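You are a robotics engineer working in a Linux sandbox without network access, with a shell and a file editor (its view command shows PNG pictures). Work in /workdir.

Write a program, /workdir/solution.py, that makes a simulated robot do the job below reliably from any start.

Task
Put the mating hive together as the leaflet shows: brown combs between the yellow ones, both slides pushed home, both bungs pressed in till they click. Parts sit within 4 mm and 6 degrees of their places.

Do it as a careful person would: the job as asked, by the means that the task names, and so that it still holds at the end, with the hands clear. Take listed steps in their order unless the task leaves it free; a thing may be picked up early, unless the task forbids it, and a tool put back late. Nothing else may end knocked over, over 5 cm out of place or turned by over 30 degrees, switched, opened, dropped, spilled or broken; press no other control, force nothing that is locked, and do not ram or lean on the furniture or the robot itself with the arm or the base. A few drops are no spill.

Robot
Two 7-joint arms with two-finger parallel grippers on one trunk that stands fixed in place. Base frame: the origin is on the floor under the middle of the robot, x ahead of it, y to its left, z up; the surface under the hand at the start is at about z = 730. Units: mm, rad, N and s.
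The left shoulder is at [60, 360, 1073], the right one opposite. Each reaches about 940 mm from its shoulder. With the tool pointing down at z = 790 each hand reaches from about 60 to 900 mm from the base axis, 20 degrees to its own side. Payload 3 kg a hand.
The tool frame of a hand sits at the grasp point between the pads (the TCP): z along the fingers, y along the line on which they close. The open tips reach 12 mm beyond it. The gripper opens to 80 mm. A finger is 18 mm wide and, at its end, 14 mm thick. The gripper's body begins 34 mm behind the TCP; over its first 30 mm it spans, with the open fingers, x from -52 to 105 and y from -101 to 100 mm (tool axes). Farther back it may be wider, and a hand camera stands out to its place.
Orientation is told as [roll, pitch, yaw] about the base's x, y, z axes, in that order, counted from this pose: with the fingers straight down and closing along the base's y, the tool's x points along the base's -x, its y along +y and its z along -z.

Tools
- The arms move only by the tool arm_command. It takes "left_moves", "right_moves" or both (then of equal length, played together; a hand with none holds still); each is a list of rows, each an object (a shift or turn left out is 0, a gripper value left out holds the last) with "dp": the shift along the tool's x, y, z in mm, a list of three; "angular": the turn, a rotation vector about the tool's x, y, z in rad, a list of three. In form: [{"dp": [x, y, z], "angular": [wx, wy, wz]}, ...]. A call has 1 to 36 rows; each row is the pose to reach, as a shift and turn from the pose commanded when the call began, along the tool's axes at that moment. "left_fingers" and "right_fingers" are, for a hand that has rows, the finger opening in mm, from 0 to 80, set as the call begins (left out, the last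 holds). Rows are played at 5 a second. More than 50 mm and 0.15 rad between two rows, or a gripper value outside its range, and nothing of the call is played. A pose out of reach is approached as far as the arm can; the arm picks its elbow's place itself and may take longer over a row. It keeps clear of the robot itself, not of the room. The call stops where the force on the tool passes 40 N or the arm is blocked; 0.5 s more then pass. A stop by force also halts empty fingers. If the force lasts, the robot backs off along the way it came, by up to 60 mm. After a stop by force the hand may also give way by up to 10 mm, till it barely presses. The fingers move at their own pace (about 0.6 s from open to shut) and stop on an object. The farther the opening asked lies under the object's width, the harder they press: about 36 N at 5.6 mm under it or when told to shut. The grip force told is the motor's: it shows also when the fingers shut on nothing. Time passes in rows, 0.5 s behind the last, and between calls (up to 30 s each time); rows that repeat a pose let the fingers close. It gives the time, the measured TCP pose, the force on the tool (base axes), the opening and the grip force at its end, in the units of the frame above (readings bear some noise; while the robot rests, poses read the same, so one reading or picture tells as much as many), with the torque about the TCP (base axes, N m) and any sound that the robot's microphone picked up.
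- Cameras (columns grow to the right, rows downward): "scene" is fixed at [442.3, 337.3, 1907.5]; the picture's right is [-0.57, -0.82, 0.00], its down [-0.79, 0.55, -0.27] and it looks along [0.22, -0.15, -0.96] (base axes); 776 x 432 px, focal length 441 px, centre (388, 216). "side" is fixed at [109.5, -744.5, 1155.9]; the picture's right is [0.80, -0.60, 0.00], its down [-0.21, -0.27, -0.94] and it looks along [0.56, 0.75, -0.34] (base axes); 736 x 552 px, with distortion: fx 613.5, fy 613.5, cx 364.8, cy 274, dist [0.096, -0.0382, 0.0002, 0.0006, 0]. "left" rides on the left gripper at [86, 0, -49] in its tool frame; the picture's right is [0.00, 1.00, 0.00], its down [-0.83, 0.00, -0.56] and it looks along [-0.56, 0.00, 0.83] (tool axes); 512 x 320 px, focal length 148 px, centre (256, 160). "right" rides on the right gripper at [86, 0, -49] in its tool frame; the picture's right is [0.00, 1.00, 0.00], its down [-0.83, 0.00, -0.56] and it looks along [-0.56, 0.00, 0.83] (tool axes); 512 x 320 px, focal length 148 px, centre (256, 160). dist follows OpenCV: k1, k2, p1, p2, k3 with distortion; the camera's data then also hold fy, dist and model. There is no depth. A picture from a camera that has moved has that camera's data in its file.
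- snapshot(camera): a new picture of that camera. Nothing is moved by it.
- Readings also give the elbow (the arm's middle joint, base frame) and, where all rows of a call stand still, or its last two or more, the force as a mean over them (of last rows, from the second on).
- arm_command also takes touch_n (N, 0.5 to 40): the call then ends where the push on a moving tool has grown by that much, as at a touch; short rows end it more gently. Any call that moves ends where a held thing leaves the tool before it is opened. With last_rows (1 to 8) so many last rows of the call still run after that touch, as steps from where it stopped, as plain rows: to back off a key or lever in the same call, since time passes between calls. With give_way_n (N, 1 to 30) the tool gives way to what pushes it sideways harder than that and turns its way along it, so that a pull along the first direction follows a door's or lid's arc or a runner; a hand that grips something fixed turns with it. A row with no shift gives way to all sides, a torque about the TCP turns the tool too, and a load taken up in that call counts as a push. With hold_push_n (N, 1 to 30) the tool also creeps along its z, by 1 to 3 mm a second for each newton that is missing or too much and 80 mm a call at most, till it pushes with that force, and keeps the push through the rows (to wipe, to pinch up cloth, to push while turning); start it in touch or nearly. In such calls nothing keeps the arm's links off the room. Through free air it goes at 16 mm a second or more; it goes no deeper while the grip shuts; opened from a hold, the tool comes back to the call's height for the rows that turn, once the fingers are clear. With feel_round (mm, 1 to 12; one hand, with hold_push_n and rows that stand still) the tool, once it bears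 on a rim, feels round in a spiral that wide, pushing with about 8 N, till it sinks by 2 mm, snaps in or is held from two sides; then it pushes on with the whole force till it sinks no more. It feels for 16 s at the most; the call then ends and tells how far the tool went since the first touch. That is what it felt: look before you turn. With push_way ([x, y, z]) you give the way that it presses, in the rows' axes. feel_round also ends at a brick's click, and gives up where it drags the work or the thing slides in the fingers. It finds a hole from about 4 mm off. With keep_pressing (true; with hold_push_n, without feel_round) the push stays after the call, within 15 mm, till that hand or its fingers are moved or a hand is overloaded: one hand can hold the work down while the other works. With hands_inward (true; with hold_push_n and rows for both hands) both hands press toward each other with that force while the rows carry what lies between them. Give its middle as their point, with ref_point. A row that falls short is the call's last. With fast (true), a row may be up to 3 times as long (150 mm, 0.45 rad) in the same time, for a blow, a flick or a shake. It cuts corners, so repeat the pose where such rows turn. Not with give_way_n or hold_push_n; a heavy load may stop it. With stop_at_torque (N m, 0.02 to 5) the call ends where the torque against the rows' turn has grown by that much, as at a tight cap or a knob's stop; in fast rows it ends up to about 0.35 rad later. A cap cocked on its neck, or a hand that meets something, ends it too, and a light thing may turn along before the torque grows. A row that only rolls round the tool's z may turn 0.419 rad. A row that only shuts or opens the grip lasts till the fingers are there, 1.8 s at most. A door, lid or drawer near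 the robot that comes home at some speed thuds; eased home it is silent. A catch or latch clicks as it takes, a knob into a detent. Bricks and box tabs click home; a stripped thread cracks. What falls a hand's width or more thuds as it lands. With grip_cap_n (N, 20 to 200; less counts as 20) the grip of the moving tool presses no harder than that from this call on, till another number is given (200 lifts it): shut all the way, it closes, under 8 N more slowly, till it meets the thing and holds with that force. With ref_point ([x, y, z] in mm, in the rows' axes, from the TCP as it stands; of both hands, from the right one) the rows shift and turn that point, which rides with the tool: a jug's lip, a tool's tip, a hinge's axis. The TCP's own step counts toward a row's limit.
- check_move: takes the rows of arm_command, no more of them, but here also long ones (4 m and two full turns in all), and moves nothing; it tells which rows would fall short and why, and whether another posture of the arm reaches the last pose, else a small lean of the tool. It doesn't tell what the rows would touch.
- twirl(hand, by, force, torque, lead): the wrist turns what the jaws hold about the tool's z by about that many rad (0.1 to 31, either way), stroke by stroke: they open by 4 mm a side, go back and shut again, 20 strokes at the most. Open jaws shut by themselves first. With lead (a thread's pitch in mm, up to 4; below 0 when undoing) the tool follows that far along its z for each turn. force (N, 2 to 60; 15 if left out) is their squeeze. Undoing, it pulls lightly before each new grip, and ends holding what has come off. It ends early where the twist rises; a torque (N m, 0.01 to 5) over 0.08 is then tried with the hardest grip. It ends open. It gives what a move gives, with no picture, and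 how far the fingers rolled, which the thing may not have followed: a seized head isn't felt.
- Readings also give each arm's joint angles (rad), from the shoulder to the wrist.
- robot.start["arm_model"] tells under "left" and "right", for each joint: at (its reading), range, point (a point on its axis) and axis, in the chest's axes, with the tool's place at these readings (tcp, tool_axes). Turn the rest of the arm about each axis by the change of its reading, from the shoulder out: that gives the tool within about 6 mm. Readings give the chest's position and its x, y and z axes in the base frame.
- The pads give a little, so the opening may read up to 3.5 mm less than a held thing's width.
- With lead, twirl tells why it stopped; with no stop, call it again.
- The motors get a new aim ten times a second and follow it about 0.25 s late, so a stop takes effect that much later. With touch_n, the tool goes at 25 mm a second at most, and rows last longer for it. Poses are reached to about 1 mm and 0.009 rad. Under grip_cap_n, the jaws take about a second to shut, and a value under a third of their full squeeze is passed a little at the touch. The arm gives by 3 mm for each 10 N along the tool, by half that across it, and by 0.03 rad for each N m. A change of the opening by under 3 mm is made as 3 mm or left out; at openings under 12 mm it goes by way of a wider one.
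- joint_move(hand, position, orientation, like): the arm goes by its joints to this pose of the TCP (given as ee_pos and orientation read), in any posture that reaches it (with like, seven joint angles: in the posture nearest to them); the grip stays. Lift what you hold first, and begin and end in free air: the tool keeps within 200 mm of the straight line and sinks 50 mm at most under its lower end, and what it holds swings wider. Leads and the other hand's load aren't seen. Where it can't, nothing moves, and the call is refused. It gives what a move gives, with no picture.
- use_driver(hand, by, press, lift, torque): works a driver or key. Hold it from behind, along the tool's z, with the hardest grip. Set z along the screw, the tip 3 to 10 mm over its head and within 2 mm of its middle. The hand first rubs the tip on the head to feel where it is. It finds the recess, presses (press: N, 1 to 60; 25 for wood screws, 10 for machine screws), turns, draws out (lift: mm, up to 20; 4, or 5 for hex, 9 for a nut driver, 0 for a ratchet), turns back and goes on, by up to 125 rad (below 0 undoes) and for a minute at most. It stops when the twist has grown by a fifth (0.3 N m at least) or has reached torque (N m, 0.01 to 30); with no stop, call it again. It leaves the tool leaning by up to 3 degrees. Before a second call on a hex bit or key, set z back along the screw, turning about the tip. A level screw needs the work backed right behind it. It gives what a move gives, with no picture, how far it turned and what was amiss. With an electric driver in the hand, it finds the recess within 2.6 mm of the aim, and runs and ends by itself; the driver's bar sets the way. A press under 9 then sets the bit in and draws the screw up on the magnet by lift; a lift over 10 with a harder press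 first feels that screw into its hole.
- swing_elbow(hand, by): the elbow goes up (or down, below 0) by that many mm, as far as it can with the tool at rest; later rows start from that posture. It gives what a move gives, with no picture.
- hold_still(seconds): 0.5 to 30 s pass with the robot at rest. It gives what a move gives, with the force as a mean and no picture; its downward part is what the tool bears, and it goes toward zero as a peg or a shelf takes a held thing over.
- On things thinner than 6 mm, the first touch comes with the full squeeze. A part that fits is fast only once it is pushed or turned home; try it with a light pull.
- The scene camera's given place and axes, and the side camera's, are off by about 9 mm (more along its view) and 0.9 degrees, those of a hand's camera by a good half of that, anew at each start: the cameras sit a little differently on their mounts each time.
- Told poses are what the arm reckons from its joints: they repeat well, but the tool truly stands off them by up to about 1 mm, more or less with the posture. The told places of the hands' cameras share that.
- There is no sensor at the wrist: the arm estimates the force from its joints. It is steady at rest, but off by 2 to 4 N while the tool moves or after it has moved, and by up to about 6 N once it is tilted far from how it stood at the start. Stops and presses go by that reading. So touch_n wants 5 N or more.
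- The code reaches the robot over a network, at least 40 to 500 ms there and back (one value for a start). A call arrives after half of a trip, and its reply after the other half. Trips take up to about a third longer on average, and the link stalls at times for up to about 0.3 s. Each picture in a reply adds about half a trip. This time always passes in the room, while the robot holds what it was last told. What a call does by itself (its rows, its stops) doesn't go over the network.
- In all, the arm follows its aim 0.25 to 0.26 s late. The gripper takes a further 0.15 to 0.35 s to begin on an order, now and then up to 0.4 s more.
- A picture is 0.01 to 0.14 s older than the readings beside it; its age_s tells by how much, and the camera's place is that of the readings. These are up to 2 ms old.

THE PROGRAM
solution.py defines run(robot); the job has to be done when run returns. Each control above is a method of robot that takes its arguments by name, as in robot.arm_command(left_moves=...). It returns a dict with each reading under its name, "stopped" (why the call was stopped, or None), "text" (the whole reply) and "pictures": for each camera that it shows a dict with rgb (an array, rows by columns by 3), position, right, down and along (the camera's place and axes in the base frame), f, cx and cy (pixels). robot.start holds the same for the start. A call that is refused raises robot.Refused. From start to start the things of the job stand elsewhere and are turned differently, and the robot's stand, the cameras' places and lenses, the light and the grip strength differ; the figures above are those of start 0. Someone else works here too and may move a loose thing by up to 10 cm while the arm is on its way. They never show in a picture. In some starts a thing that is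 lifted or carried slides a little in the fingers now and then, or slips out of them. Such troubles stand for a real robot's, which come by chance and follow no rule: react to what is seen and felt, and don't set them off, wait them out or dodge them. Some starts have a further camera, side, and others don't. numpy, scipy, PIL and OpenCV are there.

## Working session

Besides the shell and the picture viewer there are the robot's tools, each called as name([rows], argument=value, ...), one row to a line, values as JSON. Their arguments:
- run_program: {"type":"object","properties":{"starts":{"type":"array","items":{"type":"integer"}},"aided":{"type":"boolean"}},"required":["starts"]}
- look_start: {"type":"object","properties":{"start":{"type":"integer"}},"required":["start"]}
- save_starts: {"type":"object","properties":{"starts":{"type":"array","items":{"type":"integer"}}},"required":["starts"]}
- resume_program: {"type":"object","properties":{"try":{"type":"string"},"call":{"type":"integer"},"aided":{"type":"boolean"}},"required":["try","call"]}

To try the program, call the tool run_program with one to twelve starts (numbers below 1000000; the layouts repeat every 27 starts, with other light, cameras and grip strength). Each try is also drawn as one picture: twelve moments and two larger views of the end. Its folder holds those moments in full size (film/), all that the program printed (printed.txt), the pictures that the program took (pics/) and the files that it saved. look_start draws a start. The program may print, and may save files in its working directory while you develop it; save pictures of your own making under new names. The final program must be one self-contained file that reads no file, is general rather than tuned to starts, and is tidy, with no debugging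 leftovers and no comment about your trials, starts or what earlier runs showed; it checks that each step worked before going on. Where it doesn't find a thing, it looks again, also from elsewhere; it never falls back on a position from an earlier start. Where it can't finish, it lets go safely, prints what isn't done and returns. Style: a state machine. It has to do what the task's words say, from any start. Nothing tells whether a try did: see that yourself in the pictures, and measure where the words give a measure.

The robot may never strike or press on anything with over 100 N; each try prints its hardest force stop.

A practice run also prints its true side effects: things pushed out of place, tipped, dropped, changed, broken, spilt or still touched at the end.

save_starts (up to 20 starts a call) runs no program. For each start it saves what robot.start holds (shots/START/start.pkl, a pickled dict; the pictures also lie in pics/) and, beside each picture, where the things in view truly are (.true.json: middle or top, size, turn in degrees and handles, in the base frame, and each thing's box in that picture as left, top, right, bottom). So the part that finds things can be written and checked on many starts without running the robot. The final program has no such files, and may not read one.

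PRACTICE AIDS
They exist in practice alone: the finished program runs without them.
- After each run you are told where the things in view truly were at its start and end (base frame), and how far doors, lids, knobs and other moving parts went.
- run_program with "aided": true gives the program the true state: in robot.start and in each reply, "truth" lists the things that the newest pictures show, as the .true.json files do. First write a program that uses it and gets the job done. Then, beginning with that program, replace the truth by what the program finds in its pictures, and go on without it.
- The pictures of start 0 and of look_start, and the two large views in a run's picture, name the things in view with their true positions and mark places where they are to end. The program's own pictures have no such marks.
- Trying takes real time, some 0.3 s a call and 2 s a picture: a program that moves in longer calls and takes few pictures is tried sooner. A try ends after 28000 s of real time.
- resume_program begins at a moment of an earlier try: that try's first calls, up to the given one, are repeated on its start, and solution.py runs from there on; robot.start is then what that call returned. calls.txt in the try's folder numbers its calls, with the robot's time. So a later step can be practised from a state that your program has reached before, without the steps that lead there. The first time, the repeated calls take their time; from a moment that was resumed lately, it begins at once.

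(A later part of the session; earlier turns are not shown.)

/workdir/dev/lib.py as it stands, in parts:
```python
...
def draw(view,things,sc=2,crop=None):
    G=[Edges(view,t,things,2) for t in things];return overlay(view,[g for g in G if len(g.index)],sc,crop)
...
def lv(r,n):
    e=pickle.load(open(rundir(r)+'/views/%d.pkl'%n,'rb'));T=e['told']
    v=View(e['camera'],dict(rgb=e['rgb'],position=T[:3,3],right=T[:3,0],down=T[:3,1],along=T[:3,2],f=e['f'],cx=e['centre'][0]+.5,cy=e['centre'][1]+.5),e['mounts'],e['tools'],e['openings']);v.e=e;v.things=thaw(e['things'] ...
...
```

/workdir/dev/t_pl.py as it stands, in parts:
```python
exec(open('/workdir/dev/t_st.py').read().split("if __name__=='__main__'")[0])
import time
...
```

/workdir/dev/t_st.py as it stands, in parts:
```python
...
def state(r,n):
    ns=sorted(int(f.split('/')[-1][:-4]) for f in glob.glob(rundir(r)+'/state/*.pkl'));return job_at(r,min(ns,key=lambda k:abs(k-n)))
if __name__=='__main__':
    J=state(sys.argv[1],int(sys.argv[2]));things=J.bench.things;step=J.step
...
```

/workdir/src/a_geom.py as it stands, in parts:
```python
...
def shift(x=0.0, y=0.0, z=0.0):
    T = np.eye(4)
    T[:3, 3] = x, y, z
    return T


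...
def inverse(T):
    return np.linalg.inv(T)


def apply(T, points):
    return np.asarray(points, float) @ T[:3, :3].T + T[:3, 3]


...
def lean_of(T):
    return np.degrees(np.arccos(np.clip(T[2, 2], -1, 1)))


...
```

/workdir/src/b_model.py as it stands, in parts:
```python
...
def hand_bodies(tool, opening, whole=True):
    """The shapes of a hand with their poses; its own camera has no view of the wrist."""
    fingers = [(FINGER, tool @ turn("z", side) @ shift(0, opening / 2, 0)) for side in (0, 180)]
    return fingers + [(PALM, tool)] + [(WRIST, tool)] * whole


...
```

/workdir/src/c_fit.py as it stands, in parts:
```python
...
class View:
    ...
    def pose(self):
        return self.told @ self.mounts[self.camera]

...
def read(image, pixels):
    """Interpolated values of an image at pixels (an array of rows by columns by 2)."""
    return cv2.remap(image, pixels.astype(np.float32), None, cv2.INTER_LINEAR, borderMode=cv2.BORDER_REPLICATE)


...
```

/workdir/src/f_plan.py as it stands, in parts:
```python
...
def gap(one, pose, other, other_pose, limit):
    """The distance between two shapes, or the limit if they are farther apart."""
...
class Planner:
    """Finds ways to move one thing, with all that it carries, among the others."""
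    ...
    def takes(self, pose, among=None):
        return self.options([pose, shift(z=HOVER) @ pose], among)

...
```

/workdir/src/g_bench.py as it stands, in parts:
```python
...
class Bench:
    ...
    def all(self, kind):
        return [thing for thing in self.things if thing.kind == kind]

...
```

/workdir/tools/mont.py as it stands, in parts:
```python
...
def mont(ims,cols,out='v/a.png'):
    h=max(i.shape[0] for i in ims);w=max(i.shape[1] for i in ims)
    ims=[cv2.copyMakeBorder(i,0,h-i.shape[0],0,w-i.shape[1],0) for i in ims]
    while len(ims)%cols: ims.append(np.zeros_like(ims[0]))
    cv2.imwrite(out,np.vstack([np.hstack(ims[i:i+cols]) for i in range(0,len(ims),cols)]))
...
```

```bash
cd /workdir && export OMP_NUM_THREADS=1 && cat > /tmp/b.py <<'E'
exec(open('/workdir/dev/t_st.py').read().split("if __name__=='__main__'")[0])
v=lv('033_start111',106);J=state('033_start111',107)
th=[t for t in J.bench.things if t.kind in('gate','block','grid')]
a=draw(v,th,3,40) 
v2=lv('033_start111',107);b=draw(v2,th,3,40)
cv2.imwrite('/tmp/o.png',mont([a,b],2) if False else max((a,b),key=lambda i:i.size))
t=th[[x.kind for x in th].index('gate')];things=J.bench.things
R=Planner(t,things,True);blk=J.bench.all('block')[0]
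print(apply(inverse(blk.pose),apply(t.pose,t.shape.corners)).round(1))
for c,h,g in R.takes(t.pose):
    tool=t.pose@g.pose
    print(h,g.width,g.opening,g.pose[:3,3],round(180-lean_of(tool)),[round(gap(s,p,blk.shape,blk.pose,10),1) for s,p in hand_bodies(tool,g.opening)])
E
python /tmp/b.py; grep -A3 "plan gate" runs/026_start3/log.txt | cut -c1-150 | head; grep " gate " runs/026_start3/log.txt | head -5 | cut -c1-150
```

```text
[[-21.  -8.  50.]
 [-74.  -5.  -1.]
 [-17.  51.  50.]
 [-71.  55.  -0.]
 [-24.  -8.  53.]
 [-77.  -5.   2.]
 [-20.  51.  53.]
 [-73.  55.   3.]
 [-46.  16.  -4.]
 [-58.  16. -16.]
 [-45.  31.  -4.]
 [-57.  32. -16.]
 [-61.  17.  11.]
 [-73.  17.  -0.]
 [-60.  32.  11.]
 [-72.  32.  -0.]]
left 59.6 70 [ 5.  0. 28.] 25 [np.float64(-2.6), np.float64(-1.9), 10, 10]
right 59.6 70 [ 5.  0. 28.] 13 [np.float64(-1.6), np.float64(-2.4), 10, 10]
right 59.6 70 [ 5.  0. 28.] 25 [np.float64(-1.9), np.float64(-2.6), 10, 10]
right 59.6 70 [ 5.  0. 28.] 37 [np.float64(-2.2), np.float64(-2.7), 10, 10]
right 59.6 70 [ 5.  0. 28.] 49 [np.float64(-2.3), np.float64(-4.4), 10, 10]
right 59.6 70 [ 5.  0. 28.] 61 [np.float64(-3.7), np.float64(-3.4), 10, 10]
left 59.6 70 [ 5.  0. 28.] 37 [np.float64(-2.7), np.float64(-2.2), 10, 10]
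left 59.6 70 [ 5.  0. 28.] 37 [np.float64(-2.2), np.float64(-2.7), 10, 10]
left 59.6 70 [ 5.  0. 28.] 13 [np.float64(-2.4), np.float64(-1.6), 10, 10]
right 59.6 70 [ 5.  0. 28.] 1 [np.float64(-1.6), np.float64(-1.4), 10, 10]
left 59.6 70 [ 5.  0. 28.] 49 [np.float64(-2.3), np.float64(-4.4), 10, 10]
left 59.6 70 [ 5.  0. 28.] 25 [np.float64(-1.9), np.float64(-2.6), 10, 10]
left 59.6 70 [ 5.  0. 28.] 1 [np.float64(-1.4), np.float64(-1.6), 10, 10]
left 59.6 70 [ 5.  0. 28.] 61 [np.float64(-3.7), np.float64(-3.4), 10, 10]
   plan gate left (626.9 -174.8 731.5 y-99.8 l42.8) -> (837.7 130.5 746.5 y-90.3 l0.0) grip [-18.   0.  67.] tilt 55
APPROACH [entrance slide] #107 254s cpu30
     #108 260s l 22r {'left_fingers': 34.0} [624.3, -207.2, 863.4] F[-2.6, 0.8, 0.6] op34.0  
   see v[109, 110] gate m0.52 w0.46 n98 d[-2.5 -6.   2.4] 2.7deg err[-0.3  8.1 17.4] yaw-96/83 tilt42
--
   plan gate left (624.7 -180.4 734.1 y-96.4 l43.6) -> (837.7 130.5 746.5 y-90.3 l0.0) grip [-18.   0.  67.] tilt 55
APPROACH [entrance slide] #110 260s cpu30
     #111 263s l 2r {'left_fingers': 34.0} [621.7, -212.7, 865.8] F[-1.4, 1.2, -0.4] op34.0  
   see v[112, 113] gate m0.58 w0.54 n109 d[-0.9 -0.2  2.7] 4.5deg err[-1.2  7.9 20.1] yaw-90/83 tilt42
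--
    gate (626.9 -174.8 731.5 y-99.8 l42.8) m0.53 w0.49 p0.89 err[ 2.2 14.1 15. ] yaw-99/83 tilt42
   plan gate left (626.9 -174.8 731.5 y-99.8 l42.8) -> (837.7 130.5 746.5 y-90.3 l0.0) grip [-18.   0.  67.] tilt 55
   see v[109, 110] gate m0.52 w0.46 n98 d[-2.5 -6.   2.4] 2.7deg err[-0.3  8.1 17.4] yaw-96/83 tilt42
   plan gate left (624.7 -180.4 734.1 y-96.4 l43.6) -> (837.7 130.5 746.5 y-90.3 l0.0) grip [-18.   0.  67.] tilt 55
   see v[112, 113] gate m0.58 w0.54 n109 d[-0.9 -0.2  2.7] 4.5deg err[-1.2  7.9 20.1] yaw-90/83 tilt42
```

View /tmp/o.png

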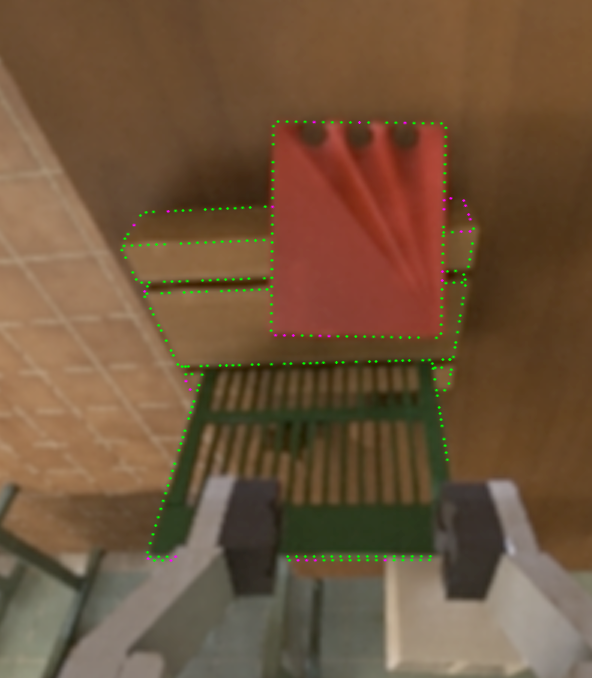

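```bash
cd /workdir && for s in 110 108; do awk '/^CHOOSE \[crown board\]/{f=1} /^REVIEW/{if(f)exit} f' runs/033_start$s/log.txt | grep -v "see.* body\|miss [fgc][lareo][otiemu]" | grep -A400 "^INSERT" | grep -v "^APPROACH\|^GRIP\|^CARRY\|(held)" | cut -c1-165 | head -62; echo; done
```

```text
INSERT [bung 1] #372 763s cpu79
   see v[373, 374] crown m0.71 w0.64 n181 g0.8 d[ 0.3 -0.7 -0.7] 0.3deg err[-0.9 -1.1  0.3] yaw-89/90 tilt0
     #375 766s r 6r {'touch_n': 9} [730.6, 66.5, 891.7] F[1.1, 0.4, 2.4] op31.7  
     #376 766s r 2r {'touch_n': 9} [730.6, 66.4, 891.9] F[1.2, 0.3, 2.3] op31.7  
   see v[377, 378] crown m0.65 w0.60 n169 g0.7 d[ 0.1 -0.   0.1] 0.0deg err[-0.8 -1.1  0.4] yaw-89/90 tilt0
     #379 769s r 8r {'touch_n': 8} [730.9, 66.4, 887.0] F[-0.2, 0.7, 4.0] op31.7  
   see v[380, 381] crown m0.68 w0.61 n162 g0.7 d[-0.2 -0.2 -0. ] 0.3deg err[-1.  -1.3  0.4] yaw-89/90 tilt0
     #382 771s r 9r {'touch_n': 7} [730.7, 66.5, 885.8] F[0.4, 1.1, 2.0] op31.7 ['stopped in row 7 (right hand): TOUCH'] 
RELEASE [bung 1] #382 771s cpu79
     #383 773s r 4r {'right_fingers': 56.0} [730.7, 66.5, 885.8] F[0.5, 0.7, 1.4] op55.9  
     #384 775s r 7r  [730.5, 65.0, 937.8] F[1.1, 1.4, -0.9] op55.9  
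PLAN [bung 1] #384 775s cpu79
PUSH [bung 1] #384 775s cpu79
     #385 780s r 22r {'right_fingers': 80.0} [489.3, -399.4, 1059.8] F[1.9, 2.6, 1.1] op79.8  
     #386 785s l 18r {'left_fingers': 0.0} [729.6, 64.8, 949.7] F[-0.2, 1.2, -0.1] op0.0  
   see v[387, 388] crown m0.49 w0.38 n261 g1.2 d[-3.1 -0.9  1.1] 1.9deg err[1.9 0.8 1.5] yaw-88/93 tilt0
   see v[387, 388] bung m0.71 w0.55 n35 g1.0 d[-3.1  0.5 -0.3] 0.1deg err[0.2 1.1 1.2] yaw32/51 tilt0
   miss bung out 5.1 aside 3.0 deg 0.4 False
     #389 789s l 14r {'touch_n': 9} [724.7, 63.9, 905.1] F[0.2, 1.2, 1.1] op0.0  
     #390 792s l 13r  [724.7, 64.1, 895.3] F[-2.0, 0.8, 14.6] op0.0  
     #391 795s l 11r  [724.6, 64.1, 890.8] F[-8.8, 4.4, 30.0] op0.0 ['heard: snap'] 
     #392 798s l 10r  [724.1, 65.4, 926.9] F[0.1, 0.2, 0.4] op0.0  
CHECK [bung 1] #392 798s cpu80
   see v[393, 394] crown m0.67 w0.55 n250 g0.9 d[-0.2  0.4  0.6] 1.1deg err[1.9 1.3 2.1] yaw-87/93 tilt0
   see v[393, 394] bung m0.48 w0.45 n38 g0.8 d[ 0.1  1.4 -0.3] 0.1deg err[2.4 2.7 2.4] yaw32/51 tilt0
   miss bung out -0.3 aside 1.4 deg 1.4 True
   miss bung out -0.3 aside 1.4 deg 1.4 True
CHOOSE [bung 1] #394 798s cpu80
PLAN [bung 2] #394 798s cpu80
   plan bung right (605.7 -467.6 730.0 y0.1 l0.0) -> (730.1 -94.4 855.7 y32.5 l1.4) grip [ 0.  0. 25.] tilt 15
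     #395 803s l 19r {'left_fingers': 80.0} [489.2, 400.1, 1059.7] F[-0.3, 0.2, 1.4] op79.8  
     #396 806s r 16r {'right_fingers': 56.0} [607.2, -466.2, 831.5] F[0.0, -0.6, 0.5] op55.9  
   see v[397, 398] bung m0.61 w0.53 n28 g1.3 d[-0.2 -0.1 -0. ] 0.0deg err[-0.5 -0.7  0.2] yaw0/104 tilt0
     #399 808s r 6r  [607.5, -466.4, 790.1] F[-0.4, 1.0, 0.5] op55.9  
   see v[400] bung m0.59 w0.50 n28 g0.9 d[-0.3 -0.1 -0. ] 0.0deg err[-0.7 -0.8  0.2] yaw0/104 tilt0
     #401 812s r 15r {'touch_n': 9} [605.3, -467.6, 755.1] F[1.2, 1.7, 1.5] op55.9  
     #402 814s r 4r {'right_fingers': 0.0} [605.1, -467.7, 755.1] F[0.8, 1.6, 1.3] op31.7  
     #403 816s r 8r  [605.1, -467.7, 777.3] F[0.5, 0.8, -0.9] op31.7  
     #404 822s r 24r  [729.6, -95.0, 903.0] F[0.4, -0.8, -0.3] op31.7  
INSERT [bung 2] #404 822s cpu80
   see v[405, 406] crown m0.74 w0.69 n279 g0.9 d[-2.3 -1.7 -0.9] 1.3deg err[-0.4 -0.4  1.2] yaw-86/93 tilt0
     #407 824s r 6r {'touch_n': 9} [728.8, -95.3, 893.2] F[0.5, 0.9, 0.0] op31.7  
     #408 825s r 2r {'touch_n': 9} [728.8, -95.2, 893.3] F[0.4, 1.0, 0.0] op31.7  
   see v[409, 410] crown m0.72 w0.62 n267 g0.8 d[ 0.2 -0.6  0. ] 0.6deg err[-0.3 -1.1  1.3] yaw-87/93 tilt0
     #411 826s r 2r {'touch_n': 9} [728.8, -95.2, 892.3] F[0.0, 1.2, 0.4] op31.7  
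   see v[412, 413] crown m0.71 w0.62 n265 g0.8 d[-0.4  0.3 -0. ] 0.2deg err[-0.6 -0.7  1.2] yaw-87/93 tilt0
     #414 829s r 8r {'touch_n': 8} [728.7, -95.4, 887.5] F[0.2, 1.0, 1.6] op31.7  
   see v[415, 416] crown m0.74 w0.67 n256 g0.8 d[-0.1  0.8  0.1] 0.7deg err[-0.8 -0.9  1.3] yaw-86/93 tilt0
     #417 831s r 8r {'touch_n': 7} [728.8, -94.9, 885.9] F[0.9, 1.7, 0.1] op31.7 ['stopped in row 7 (right hand): TOUCH'] 
RELEASE [bung 2] #417 831s cpu81
     #418 833s r 4r {'right_fingers': 56.0} [728.2, -95.8, 886.0] F[1.4, 1.8, -0.1] op55.6  
     #419 835s r 7r  [728.5, -95.2, 937.3] F[0.8, -0.3, -1.6] op55.6  
PLAN [bung 2] #419 835s cpu81
PUSH [bung 2] #419 835s cpu81
     #420 840s r 24r {'right_fingers': 0.0} [728.4, -95.9, 948.0] F[0.8, 0.6, 0.9] op0.0  
   see v[421, 422] crown m0.79 w0.68 n219 g1.1 d[-0.7  0.4 -0.9] 0.5deg err[-0.3 -0.6  0.4] yaw-86/93 tilt0
   see v[421, 422] bung m0.72 w0.55 n36 g1.1 d[0.9 0.3 0.3] 0.4deg err[ 0.5 -0.4 -1.6] yaw33/137 tilt0
   miss bung out 3.8 aside 0.6 deg 0.9 False
     #423 844s r 13r {'touch_n': 9} [727.0, -95.8, 902.3] F[-0.2, 2.4, 0.9] op0.0  
     #424 847s r 12r  [727.6, -95.7, 894.6] F[-5.7, -2.1, 17.2] op0.0  
     #425 850s r 11r  [727.8, -95.8, 890.1] F[-13.6, -4.9, 35.9] op0.0 ['heard: snap'] 
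     #426 852s r 10r  [728.1, -95.2, 923.7] F[0.5, 0.9, -0.1] op0.0  

INSERT [bung 1] #342 634s cpu57
   see v[343, 344] crown m0.70 w0.62 n232 g0.6 d[-0.1  2.7 -0.2] 0.2deg err[-0.1  1.   0. ] yaw-79/-80 tilt0
     #345 636s r 6r {'touch_n': 9} [746.7, 92.3, 890.9] F[1.1, -0.7, -0.1] op31.5  
     #346 637s r 2r {'touch_n': 9} [746.6, 92.2, 891.0] F[1.6, -0.5, 0.1] op31.5  
   see v[347, 348] crown m0.66 w0.56 n212 g0.5 d[-0.2  0.1 -0.3] 0.1deg err[-0.3  1.1 -0.2] yaw-79/-80 tilt0
     #349 639s r 8r {'touch_n': 8} [746.3, 91.8, 887.3] F[0.3, -0.8, 3.4] op31.5  
   see v[350, 351] crown m0.71 w0.60 n208 g0.5 d[0.1 0.5 0.3] 0.1deg err[-0.2  1.6  0. ] yaw-80/-80 tilt0
     #352 642s r 9r {'touch_n': 7} [746.4, 91.9, 885.7] F[1.1, -0.9, 1.0] op31.5 ['stopped in row 7 (right hand): TOUCH'] 
RELEASE [bung 1] #352 642s cpu58
     #353 643s r 4r {'right_fingers': 56.0} [745.5, 92.5, 885.7] F[1.1, -0.4, 1.1] op56.4  
     #354 645s r 7r  [744.2, 92.2, 937.3] F[2.5, 2.1, -0.7] op56.4  
PLAN [bung 1] #354 645s cpu58
PUSH [bung 1] #354 645s cpu58
     #355 650s r 23r {'right_fingers': 80.0} [488.3, -398.2, 1062.1] F[3.0, 1.2, -0.6] op80.1  
     #356 655s l 18r {'left_fingers': 0.0} [747.1, 93.6, 949.0] F[0.8, 0.8, -0.4] op0.0  
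   see v[357, 358] crown m0.73 w0.65 n251 g1.1 d[-0.1 -1.4  0.3] 0.1deg err[ 0.7 -1.8  0.4] yaw-79/-80 tilt0
   see v[357, 358] bung m0.72 w0.58 n39 g1.1 d[ 0.3  1.2 -0.1] 0.1deg err[ 0.4 -0.4 -0.1] yaw-49/-66 tilt2
   miss bung out 5.5 aside 0.6 deg 0.6 False
     #359 658s l 13r {'touch_n': 9} [746.6, 90.7, 904.3] F[0.7, 1.2, -0.9] op0.0  
     #360 662s l 13r  [747.4, 91.1, 895.5] F[-2.0, 1.9, 17.5] op0.0  
     #361 664s l 11r  [747.7, 90.7, 890.5] F[-5.9, 5.1, 34.9] op0.0 ['heard: snap'] 
     #362 667s l 10r  [744.7, 90.9, 922.2] F[-0.8, -0.2, -0.7] op0.0  
CHECK [bung 1] #362 667s cpu58
   see v[363, 364] crown m0.75 w0.69 n252 g0.9 d[-1.3  0.4 -0.3] 0.2deg err[ 0.5 -1.7  0.1] yaw-79/-80 tilt0
   see v[363, 364] bung m0.72 w0.62 n41 g0.9 d[ 0.2  0.9 -0.1] 0.1deg err[ 0.3 -0.2 -0.8] yaw-49/-66 tilt0
   miss bung out -0.1 aside 0.9 deg 0.2 True
   miss bung out -0.1 aside 0.9 deg 0.2 True
CHOOSE [bung 1] #364 667s cpu58
PLAN [bung 2] #364 667s cpu58
   plan bung right (595.0 -382.9 730.0 y-0.0 l0.0) -> (773.9 -66.4 855.1 y-19.7 l0.3) grip [ 0.  0. 25.] tilt 15
     #365 672s l 19r {'left_fingers': 80.0} [490.8, 400.8, 1060.1] F[1.2, -0.5, -0.2] op80.1  
     #366 677s r 22r {'right_fingers': 56.0} [596.2, -384.1, 830.9] F[0.9, 1.6, -0.4] op55.9  
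   see v[367, 368] bung m0.66 w0.53 n35 g1.0 d[-0.1 -0.2  0. ] 0.0deg err[ 0.9 -0.1  0.2] yaw0/-19 tilt0
     #369 679s r 6r  [595.5, -384.4, 789.5] F[1.0, 1.8, -0.2] op55.9  
   see v[370] bung m0.70 w0.52 n34 g0.8 d[-0.2 -0.3 -0. ] 0.0deg err[ 0.7 -0.4  0.2] yaw0/-19 tilt0
     #371 683s r 15r {'touch_n': 9} [594.5, -383.0, 754.8] F[1.2, -0.3, -0.5] op55.9  
     #372 685s r 4r {'right_fingers': 0.0} [594.4, -382.9, 755.0] F[1.2, 0.3, -0.9] op31.6  
     #373 687s r 8r  [594.0, -383.0, 777.1] F[1.8, -0.3, -1.1] op31.6  
     #374 692s r 23r  [773.1, -65.7, 902.9] F[2.3, 1.5, 0.5] op31.6  
INSERT [bung 2] #374 692s cpu59
   see v[375, 376] crown m0.74 w0.64 n250 g0.7 d[-0.1  1.5  0.3] 0.2deg err[ 0.4 -0.2  0.4] yaw-79/-80 tilt0
     #377 694s r 6r {'touch_n': 9} [773.2, -65.6, 891.2] F[1.3, 0.4, 0.0] op31.6  
     #378 695s r 2r {'touch_n': 9} [773.3, -65.7, 891.1] F[1.6, 0.4, -0.3] op31.6  
   see v[379, 380] crown m0.70 w0.61 n246 g0.6 d[-0.1 -0.3 -0.3] 0.1deg err[ 0.3 -0.5  0.1] yaw-79/-80 tilt0
     #381 698s r 8r {'touch_n': 8} [773.6, -65.7, 886.7] F[0.4, 0.4, 3.6] op31.6  
   see v[382, 383] crown m0.70 w0.62 n247 g0.6 d[ 0.1 -0.1  0.1] 0.1deg err[ 0.4 -0.6  0.2] yaw-79/-80 tilt0
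     #384 700s r 9r {'touch_n': 7} [773.3, -65.7, 885.3] F[0.8, 0.9, 0.7] op31.6 ['stopped in row 7 (right hand): TOUCH'] 
RELEASE [bung 2] #384 700s cpu59
     #385 702s r 4r {'right_fingers': 56.0} [773.3, -65.7, 885.2] F[0.9, 0.7, 0.3] op55.6  
     #386 704s r 7r  [774.0, -67.8, 936.7] F[1.6, 1.2, -1.4] op55.6  
PLAN [bung 2] #386 704s cpu59
PUSH [bung 2] #386 704s cpu59
     #387 710s r 29r {'right_fingers': 0.0} [773.3, -65.0, 949.0] F[1.6, -1.0, -0.7] op0.0  
   see v[388, 389] crown m0.80 w0.69 n218 g1.0 d[-0.   0.1 -0.7] 0.6deg err[ 0.3 -0.5 -0.5] yaw-79/-80 tilt0
   see v[388, 389] bung m0.74 w0.55 n38 g1.0 d[0.2 0.7 0. ] 0.2deg err[ 0.6  0.5 -0.6] yaw-19/-39 tilt1
   miss bung out 5.7 aside 0.7 deg 0.7 False
     #390 714s r 13r {'touch_n': 9} [773.4, -65.6, 903.8] F[2.9, -0.5, -0.7] op0.0  
     #391 717s r 13r  [773.3, -64.7, 895.1] F[-2.0, -0.9, 15.2] op0.0  
     #392 720s r 12r  [774.1, -64.7, 889.9] F[-11.5, -3.7, 34.0] op0.0 ['heard: snap'] 
     #393 722s r 10r  [773.2, -65.9, 920.5] F[1.4, 0.7, -1.1] op0.0  
CHECK [bung 2] #393 722s cpu59
   see v[394, 395] crown m0.80 w0.63 n203 g0.8 d[ 0.2 -1.3 -0.2] 0.3deg err[ 0.5 -0.8 -0.6] yaw-79/-80 tilt0
```

```bash
cd /workdir && export OMP_NUM_THREADS=1 && cat > /tmp/b.py <<'E'
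exec(open('/workdir/dev/t_st.py').read().split("if __name__=='__main__'")[0])
np.set_printoptions(precision=1)
v=lv('033_start110',381);c=[t for t in v.things if t.kind=='crown'][0]
tool=shift(z=-1.2)@v.tools['right'];print((inverse(c.pose)@tool).round(2))
for op in (32,44,56):print(op,[round(gap(s,p,c.shape,c.pose,20),1) for s,p in hand_bodies(tool,op)])
ims=[]
for n in (381,388,387):
    v=lv('033_start110',n);ims.append(draw(v,[t for t in v.things if t.kind in('crown',)],2))
cv2.imwrite('/tmp/o.png',np.vstack(ims[:2]))
E
python /tmp/b.py; for s in 115 119; do awk '/^CHOOSE \[crown board\]/{f=1} /^REVIEW/{if(f)exit} f' runs/033_start$s/log.txt | grep "see.* crown \|^[A-Z]\|snap\|plan bung" | grep -v "^APPROACH\|^GRIP\|^CARRY\|^PLAN\|^CHOOSE" | cut -c1-125 | tail -28; echo; done
```

```text
[[  1.    0.   -0.3 -80.5]
 [  0.   -1.   -0.    1.1]
 [ -0.3   0.   -1.   30.2]
 [  0.    0.    0.    1. ]]
32 [np.float64(7.5), np.float64(8.2), 20, np.float64(12.6)]
44 [np.float64(9.2), np.float64(9.1), 20, np.float64(12.6)]
56 [np.float64(9.2), np.float64(9.1), 20, np.float64(12.6)]
   plan bung right (622.3 -238.9 730.0 y0.0 l0.0) -> (783.2 -71.9 855.3 y10.0 l0.1) grip [ 0.  0. 23.] tilt 0
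INSERT [bung 1] #395 768s cpu66
   see v[396, 397] crown m0.72 w0.59 n280 g0.8 d[-0.7  1.1  0.5] 0.3deg err[-0.4  0.9  0.7] yaw99/-80 tilt0
   see v[400, 401] crown m0.74 w0.63 n272 g0.7 d[-0.  -0.1 -0.1] 0.1deg err[-0.4  0.8  0.6] yaw99/-80 tilt0
   see v[403, 404] crown m0.72 w0.66 n269 g0.7 d[ 0.5 -0.4  0.3] 0.2deg err[0.1 0.4 0.9] yaw100/-80 tilt0
RELEASE [bung 1] #405 776s cpu66
PUSH [bung 1] #407 780s cpu66
   see v[410, 411] crown m0.77 w0.71 n240 g1.1 d[ 5.4  0.8 -0.1] 2.8deg err[-0.2  1.3  0.8] yaw97/-83 tilt0
     #414 793s r 11r  [785.3, -70.5, 890.0] F[-10.1, -1.1, 27.4] op0.0 ['heard: snap'] 
CHECK [bung 1] #415 796s cpu67
   see v[416, 417] crown m0.76 w0.67 n235 g0.9 d[-0.2 -1.6 -0.1] 0.2deg err[-0.2  0.8  0.6] yaw97/-83 tilt0
   plan bung right (590.6 -374.9 730.0 y0.1 l0.0) -> (764.9 86.2 855.8 y-22.9 l0.2) grip [ 0.  0. 26.] tilt 28
INSERT [bung 2] #426 818s cpu67
   see v[427, 428] crown m0.67 w0.60 n186 g0.5 d[ 0.5 -0.1 -0.2] 0.2deg err[0.3 0.7 0.5] yaw97/-83 tilt0
   see v[431, 432] crown m0.73 w0.60 n156 g0.4 d[-1.1 -0.5 -1.1] 0.8deg err[-0.8  0.2 -0.7] yaw96/-83 tilt0
   see v[434, 435] crown m0.72 w0.57 n150 g0.4 d[ 0.1  0.7 -0.3] 0.1deg err[-0.8  0.9 -0.9] yaw96/-83 tilt0
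   see v[437, 438] crown m0.72 w0.57 n150 g0.4 d[-0.1  0.2  0.1] 0.0deg err[-0.8  1.1 -0.8] yaw96/-83 tilt0
   see v[440, 441] crown m0.70 w0.58 n139 g0.4 d[-0.1 -0.2 -0.2] 0.1deg err[-1.  -0.1 -1. ] yaw96/-83 tilt0
RELEASE [bung 2] #442 829s cpu67
PUSH [bung 2] #444 832s cpu68
   see v[447, 448] crown m0.73 w0.67 n360 g1.0 d[ 0.1 -0.   1.2] 1.1deg err[0.5 0.1 0.2] yaw97/-83 tilt0
     #451 854s l 11r  [765.8, 86.9, 890.2] F[-12.9, 8.0, 35.1] op0.0 ['heard: snap'] 
CHECK [bung 2] #452 856s cpu68
   see v[453, 454] crown m0.69 w0.63 n331 g0.8 d[-0.4 -0.2  0.1] 0.1deg err[0.4 0.2 0.2] yaw97/-83 tilt0

   plan bung right (714.8 -368.6 730.0 y-0.2 l0.0) -> (731.5 101.2 855.8 y0.1 l0.1) grip [ 0.  0. 25.] tilt 15
INSERT [bung 1] #342 712s cpu49
   see v[343, 344] crown m0.71 w0.64 n203 g0.6 d[ 0.2  0.6 -0.5] 0.2deg err[-0.2 -0.2  0.2] yaw-89/-90 tilt0
   see v[347, 348] crown m0.70 w0.63 n173 g0.5 d[ 0.  -0.1  0.1] 0.3deg err[-0.1 -0.3  0.3] yaw-90/-90 tilt0
   see v[350, 351] crown m0.68 w0.62 n168 g0.5 d[ 0.1 -0.2 -0.2] 0.2deg err[-0.  -0.5  0.1] yaw-90/-90 tilt0
RELEASE [bung 1] #352 723s cpu50
PUSH [bung 1] #354 728s cpu50
   see v[357, 358] crown m0.75 w0.70 n257 g1.0 d[-0.  -0.5  0.6] 0.3deg err[-0.1 -1.2  0.8] yaw-90/-90 tilt0
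     #361 749s l 11r  [732.0, 100.7, 890.4] F[-11.0, 4.4, 35.2] op0.0 ['heard: snap'] 
CHECK [bung 1] #362 752s cpu50
   see v[363, 364] crown m0.76 w0.70 n251 g0.8 d[-0.3  0.1  0.1] 0.2deg err[-0.3 -1.4  0.8] yaw-90/-90 tilt0
   plan bung right (628.3 -428.0 730.0 y-0.2 l0.0) -> (731.7 -59.4 855.9 y30.0 l0.4) grip [ 0.  0. 25.] tilt 15
INSERT [bung 2] #374 780s cpu51
   see v[375, 376] crown m0.73 w0.67 n239 g0.9 d[-0.1 -0.1 -0.7] 0.1deg err[-0.5 -1.5  0.1] yaw-90/-90 tilt0
   see v[379, 380] crown m0.70 w0.65 n232 g0.8 d[0.2 0.3 0.4] 0.1deg err[-0.3 -1.2  0.5] yaw-90/-90 tilt0
   see v[382, 383] crown m0.70 w0.62 n228 g0.7 d[-0.1 -0.2 -0.1] 0.2deg err[-0.4 -1.4  0.4] yaw-90/-90 tilt0
RELEASE [bung 2] #384 792s cpu51
PUSH [bung 2] #386 796s cpu51
   see v[389, 390] crown m0.79 w0.66 n323 g0.9 d[-1.2  3.  -1.1] 1.1deg err[ 0.2 -0.2 -0.7] yaw-90/-90 tilt0
     #393 815s r 12r  [734.4, -57.4, 890.6] F[1.6, -0.4, 4.5] op10.1 ['heard: snap', 'stopped in row 12 (right hand): the for
CHECK [bung 2] #394 818s cpu51
   see v[395, 396] crown m0.79 w0.64 n259 g0.9 d[ 2.5  1.9 -0.2] 0.7deg err[ 0.5 -1.1 -1. ] yaw-90/-90 tilt0
```

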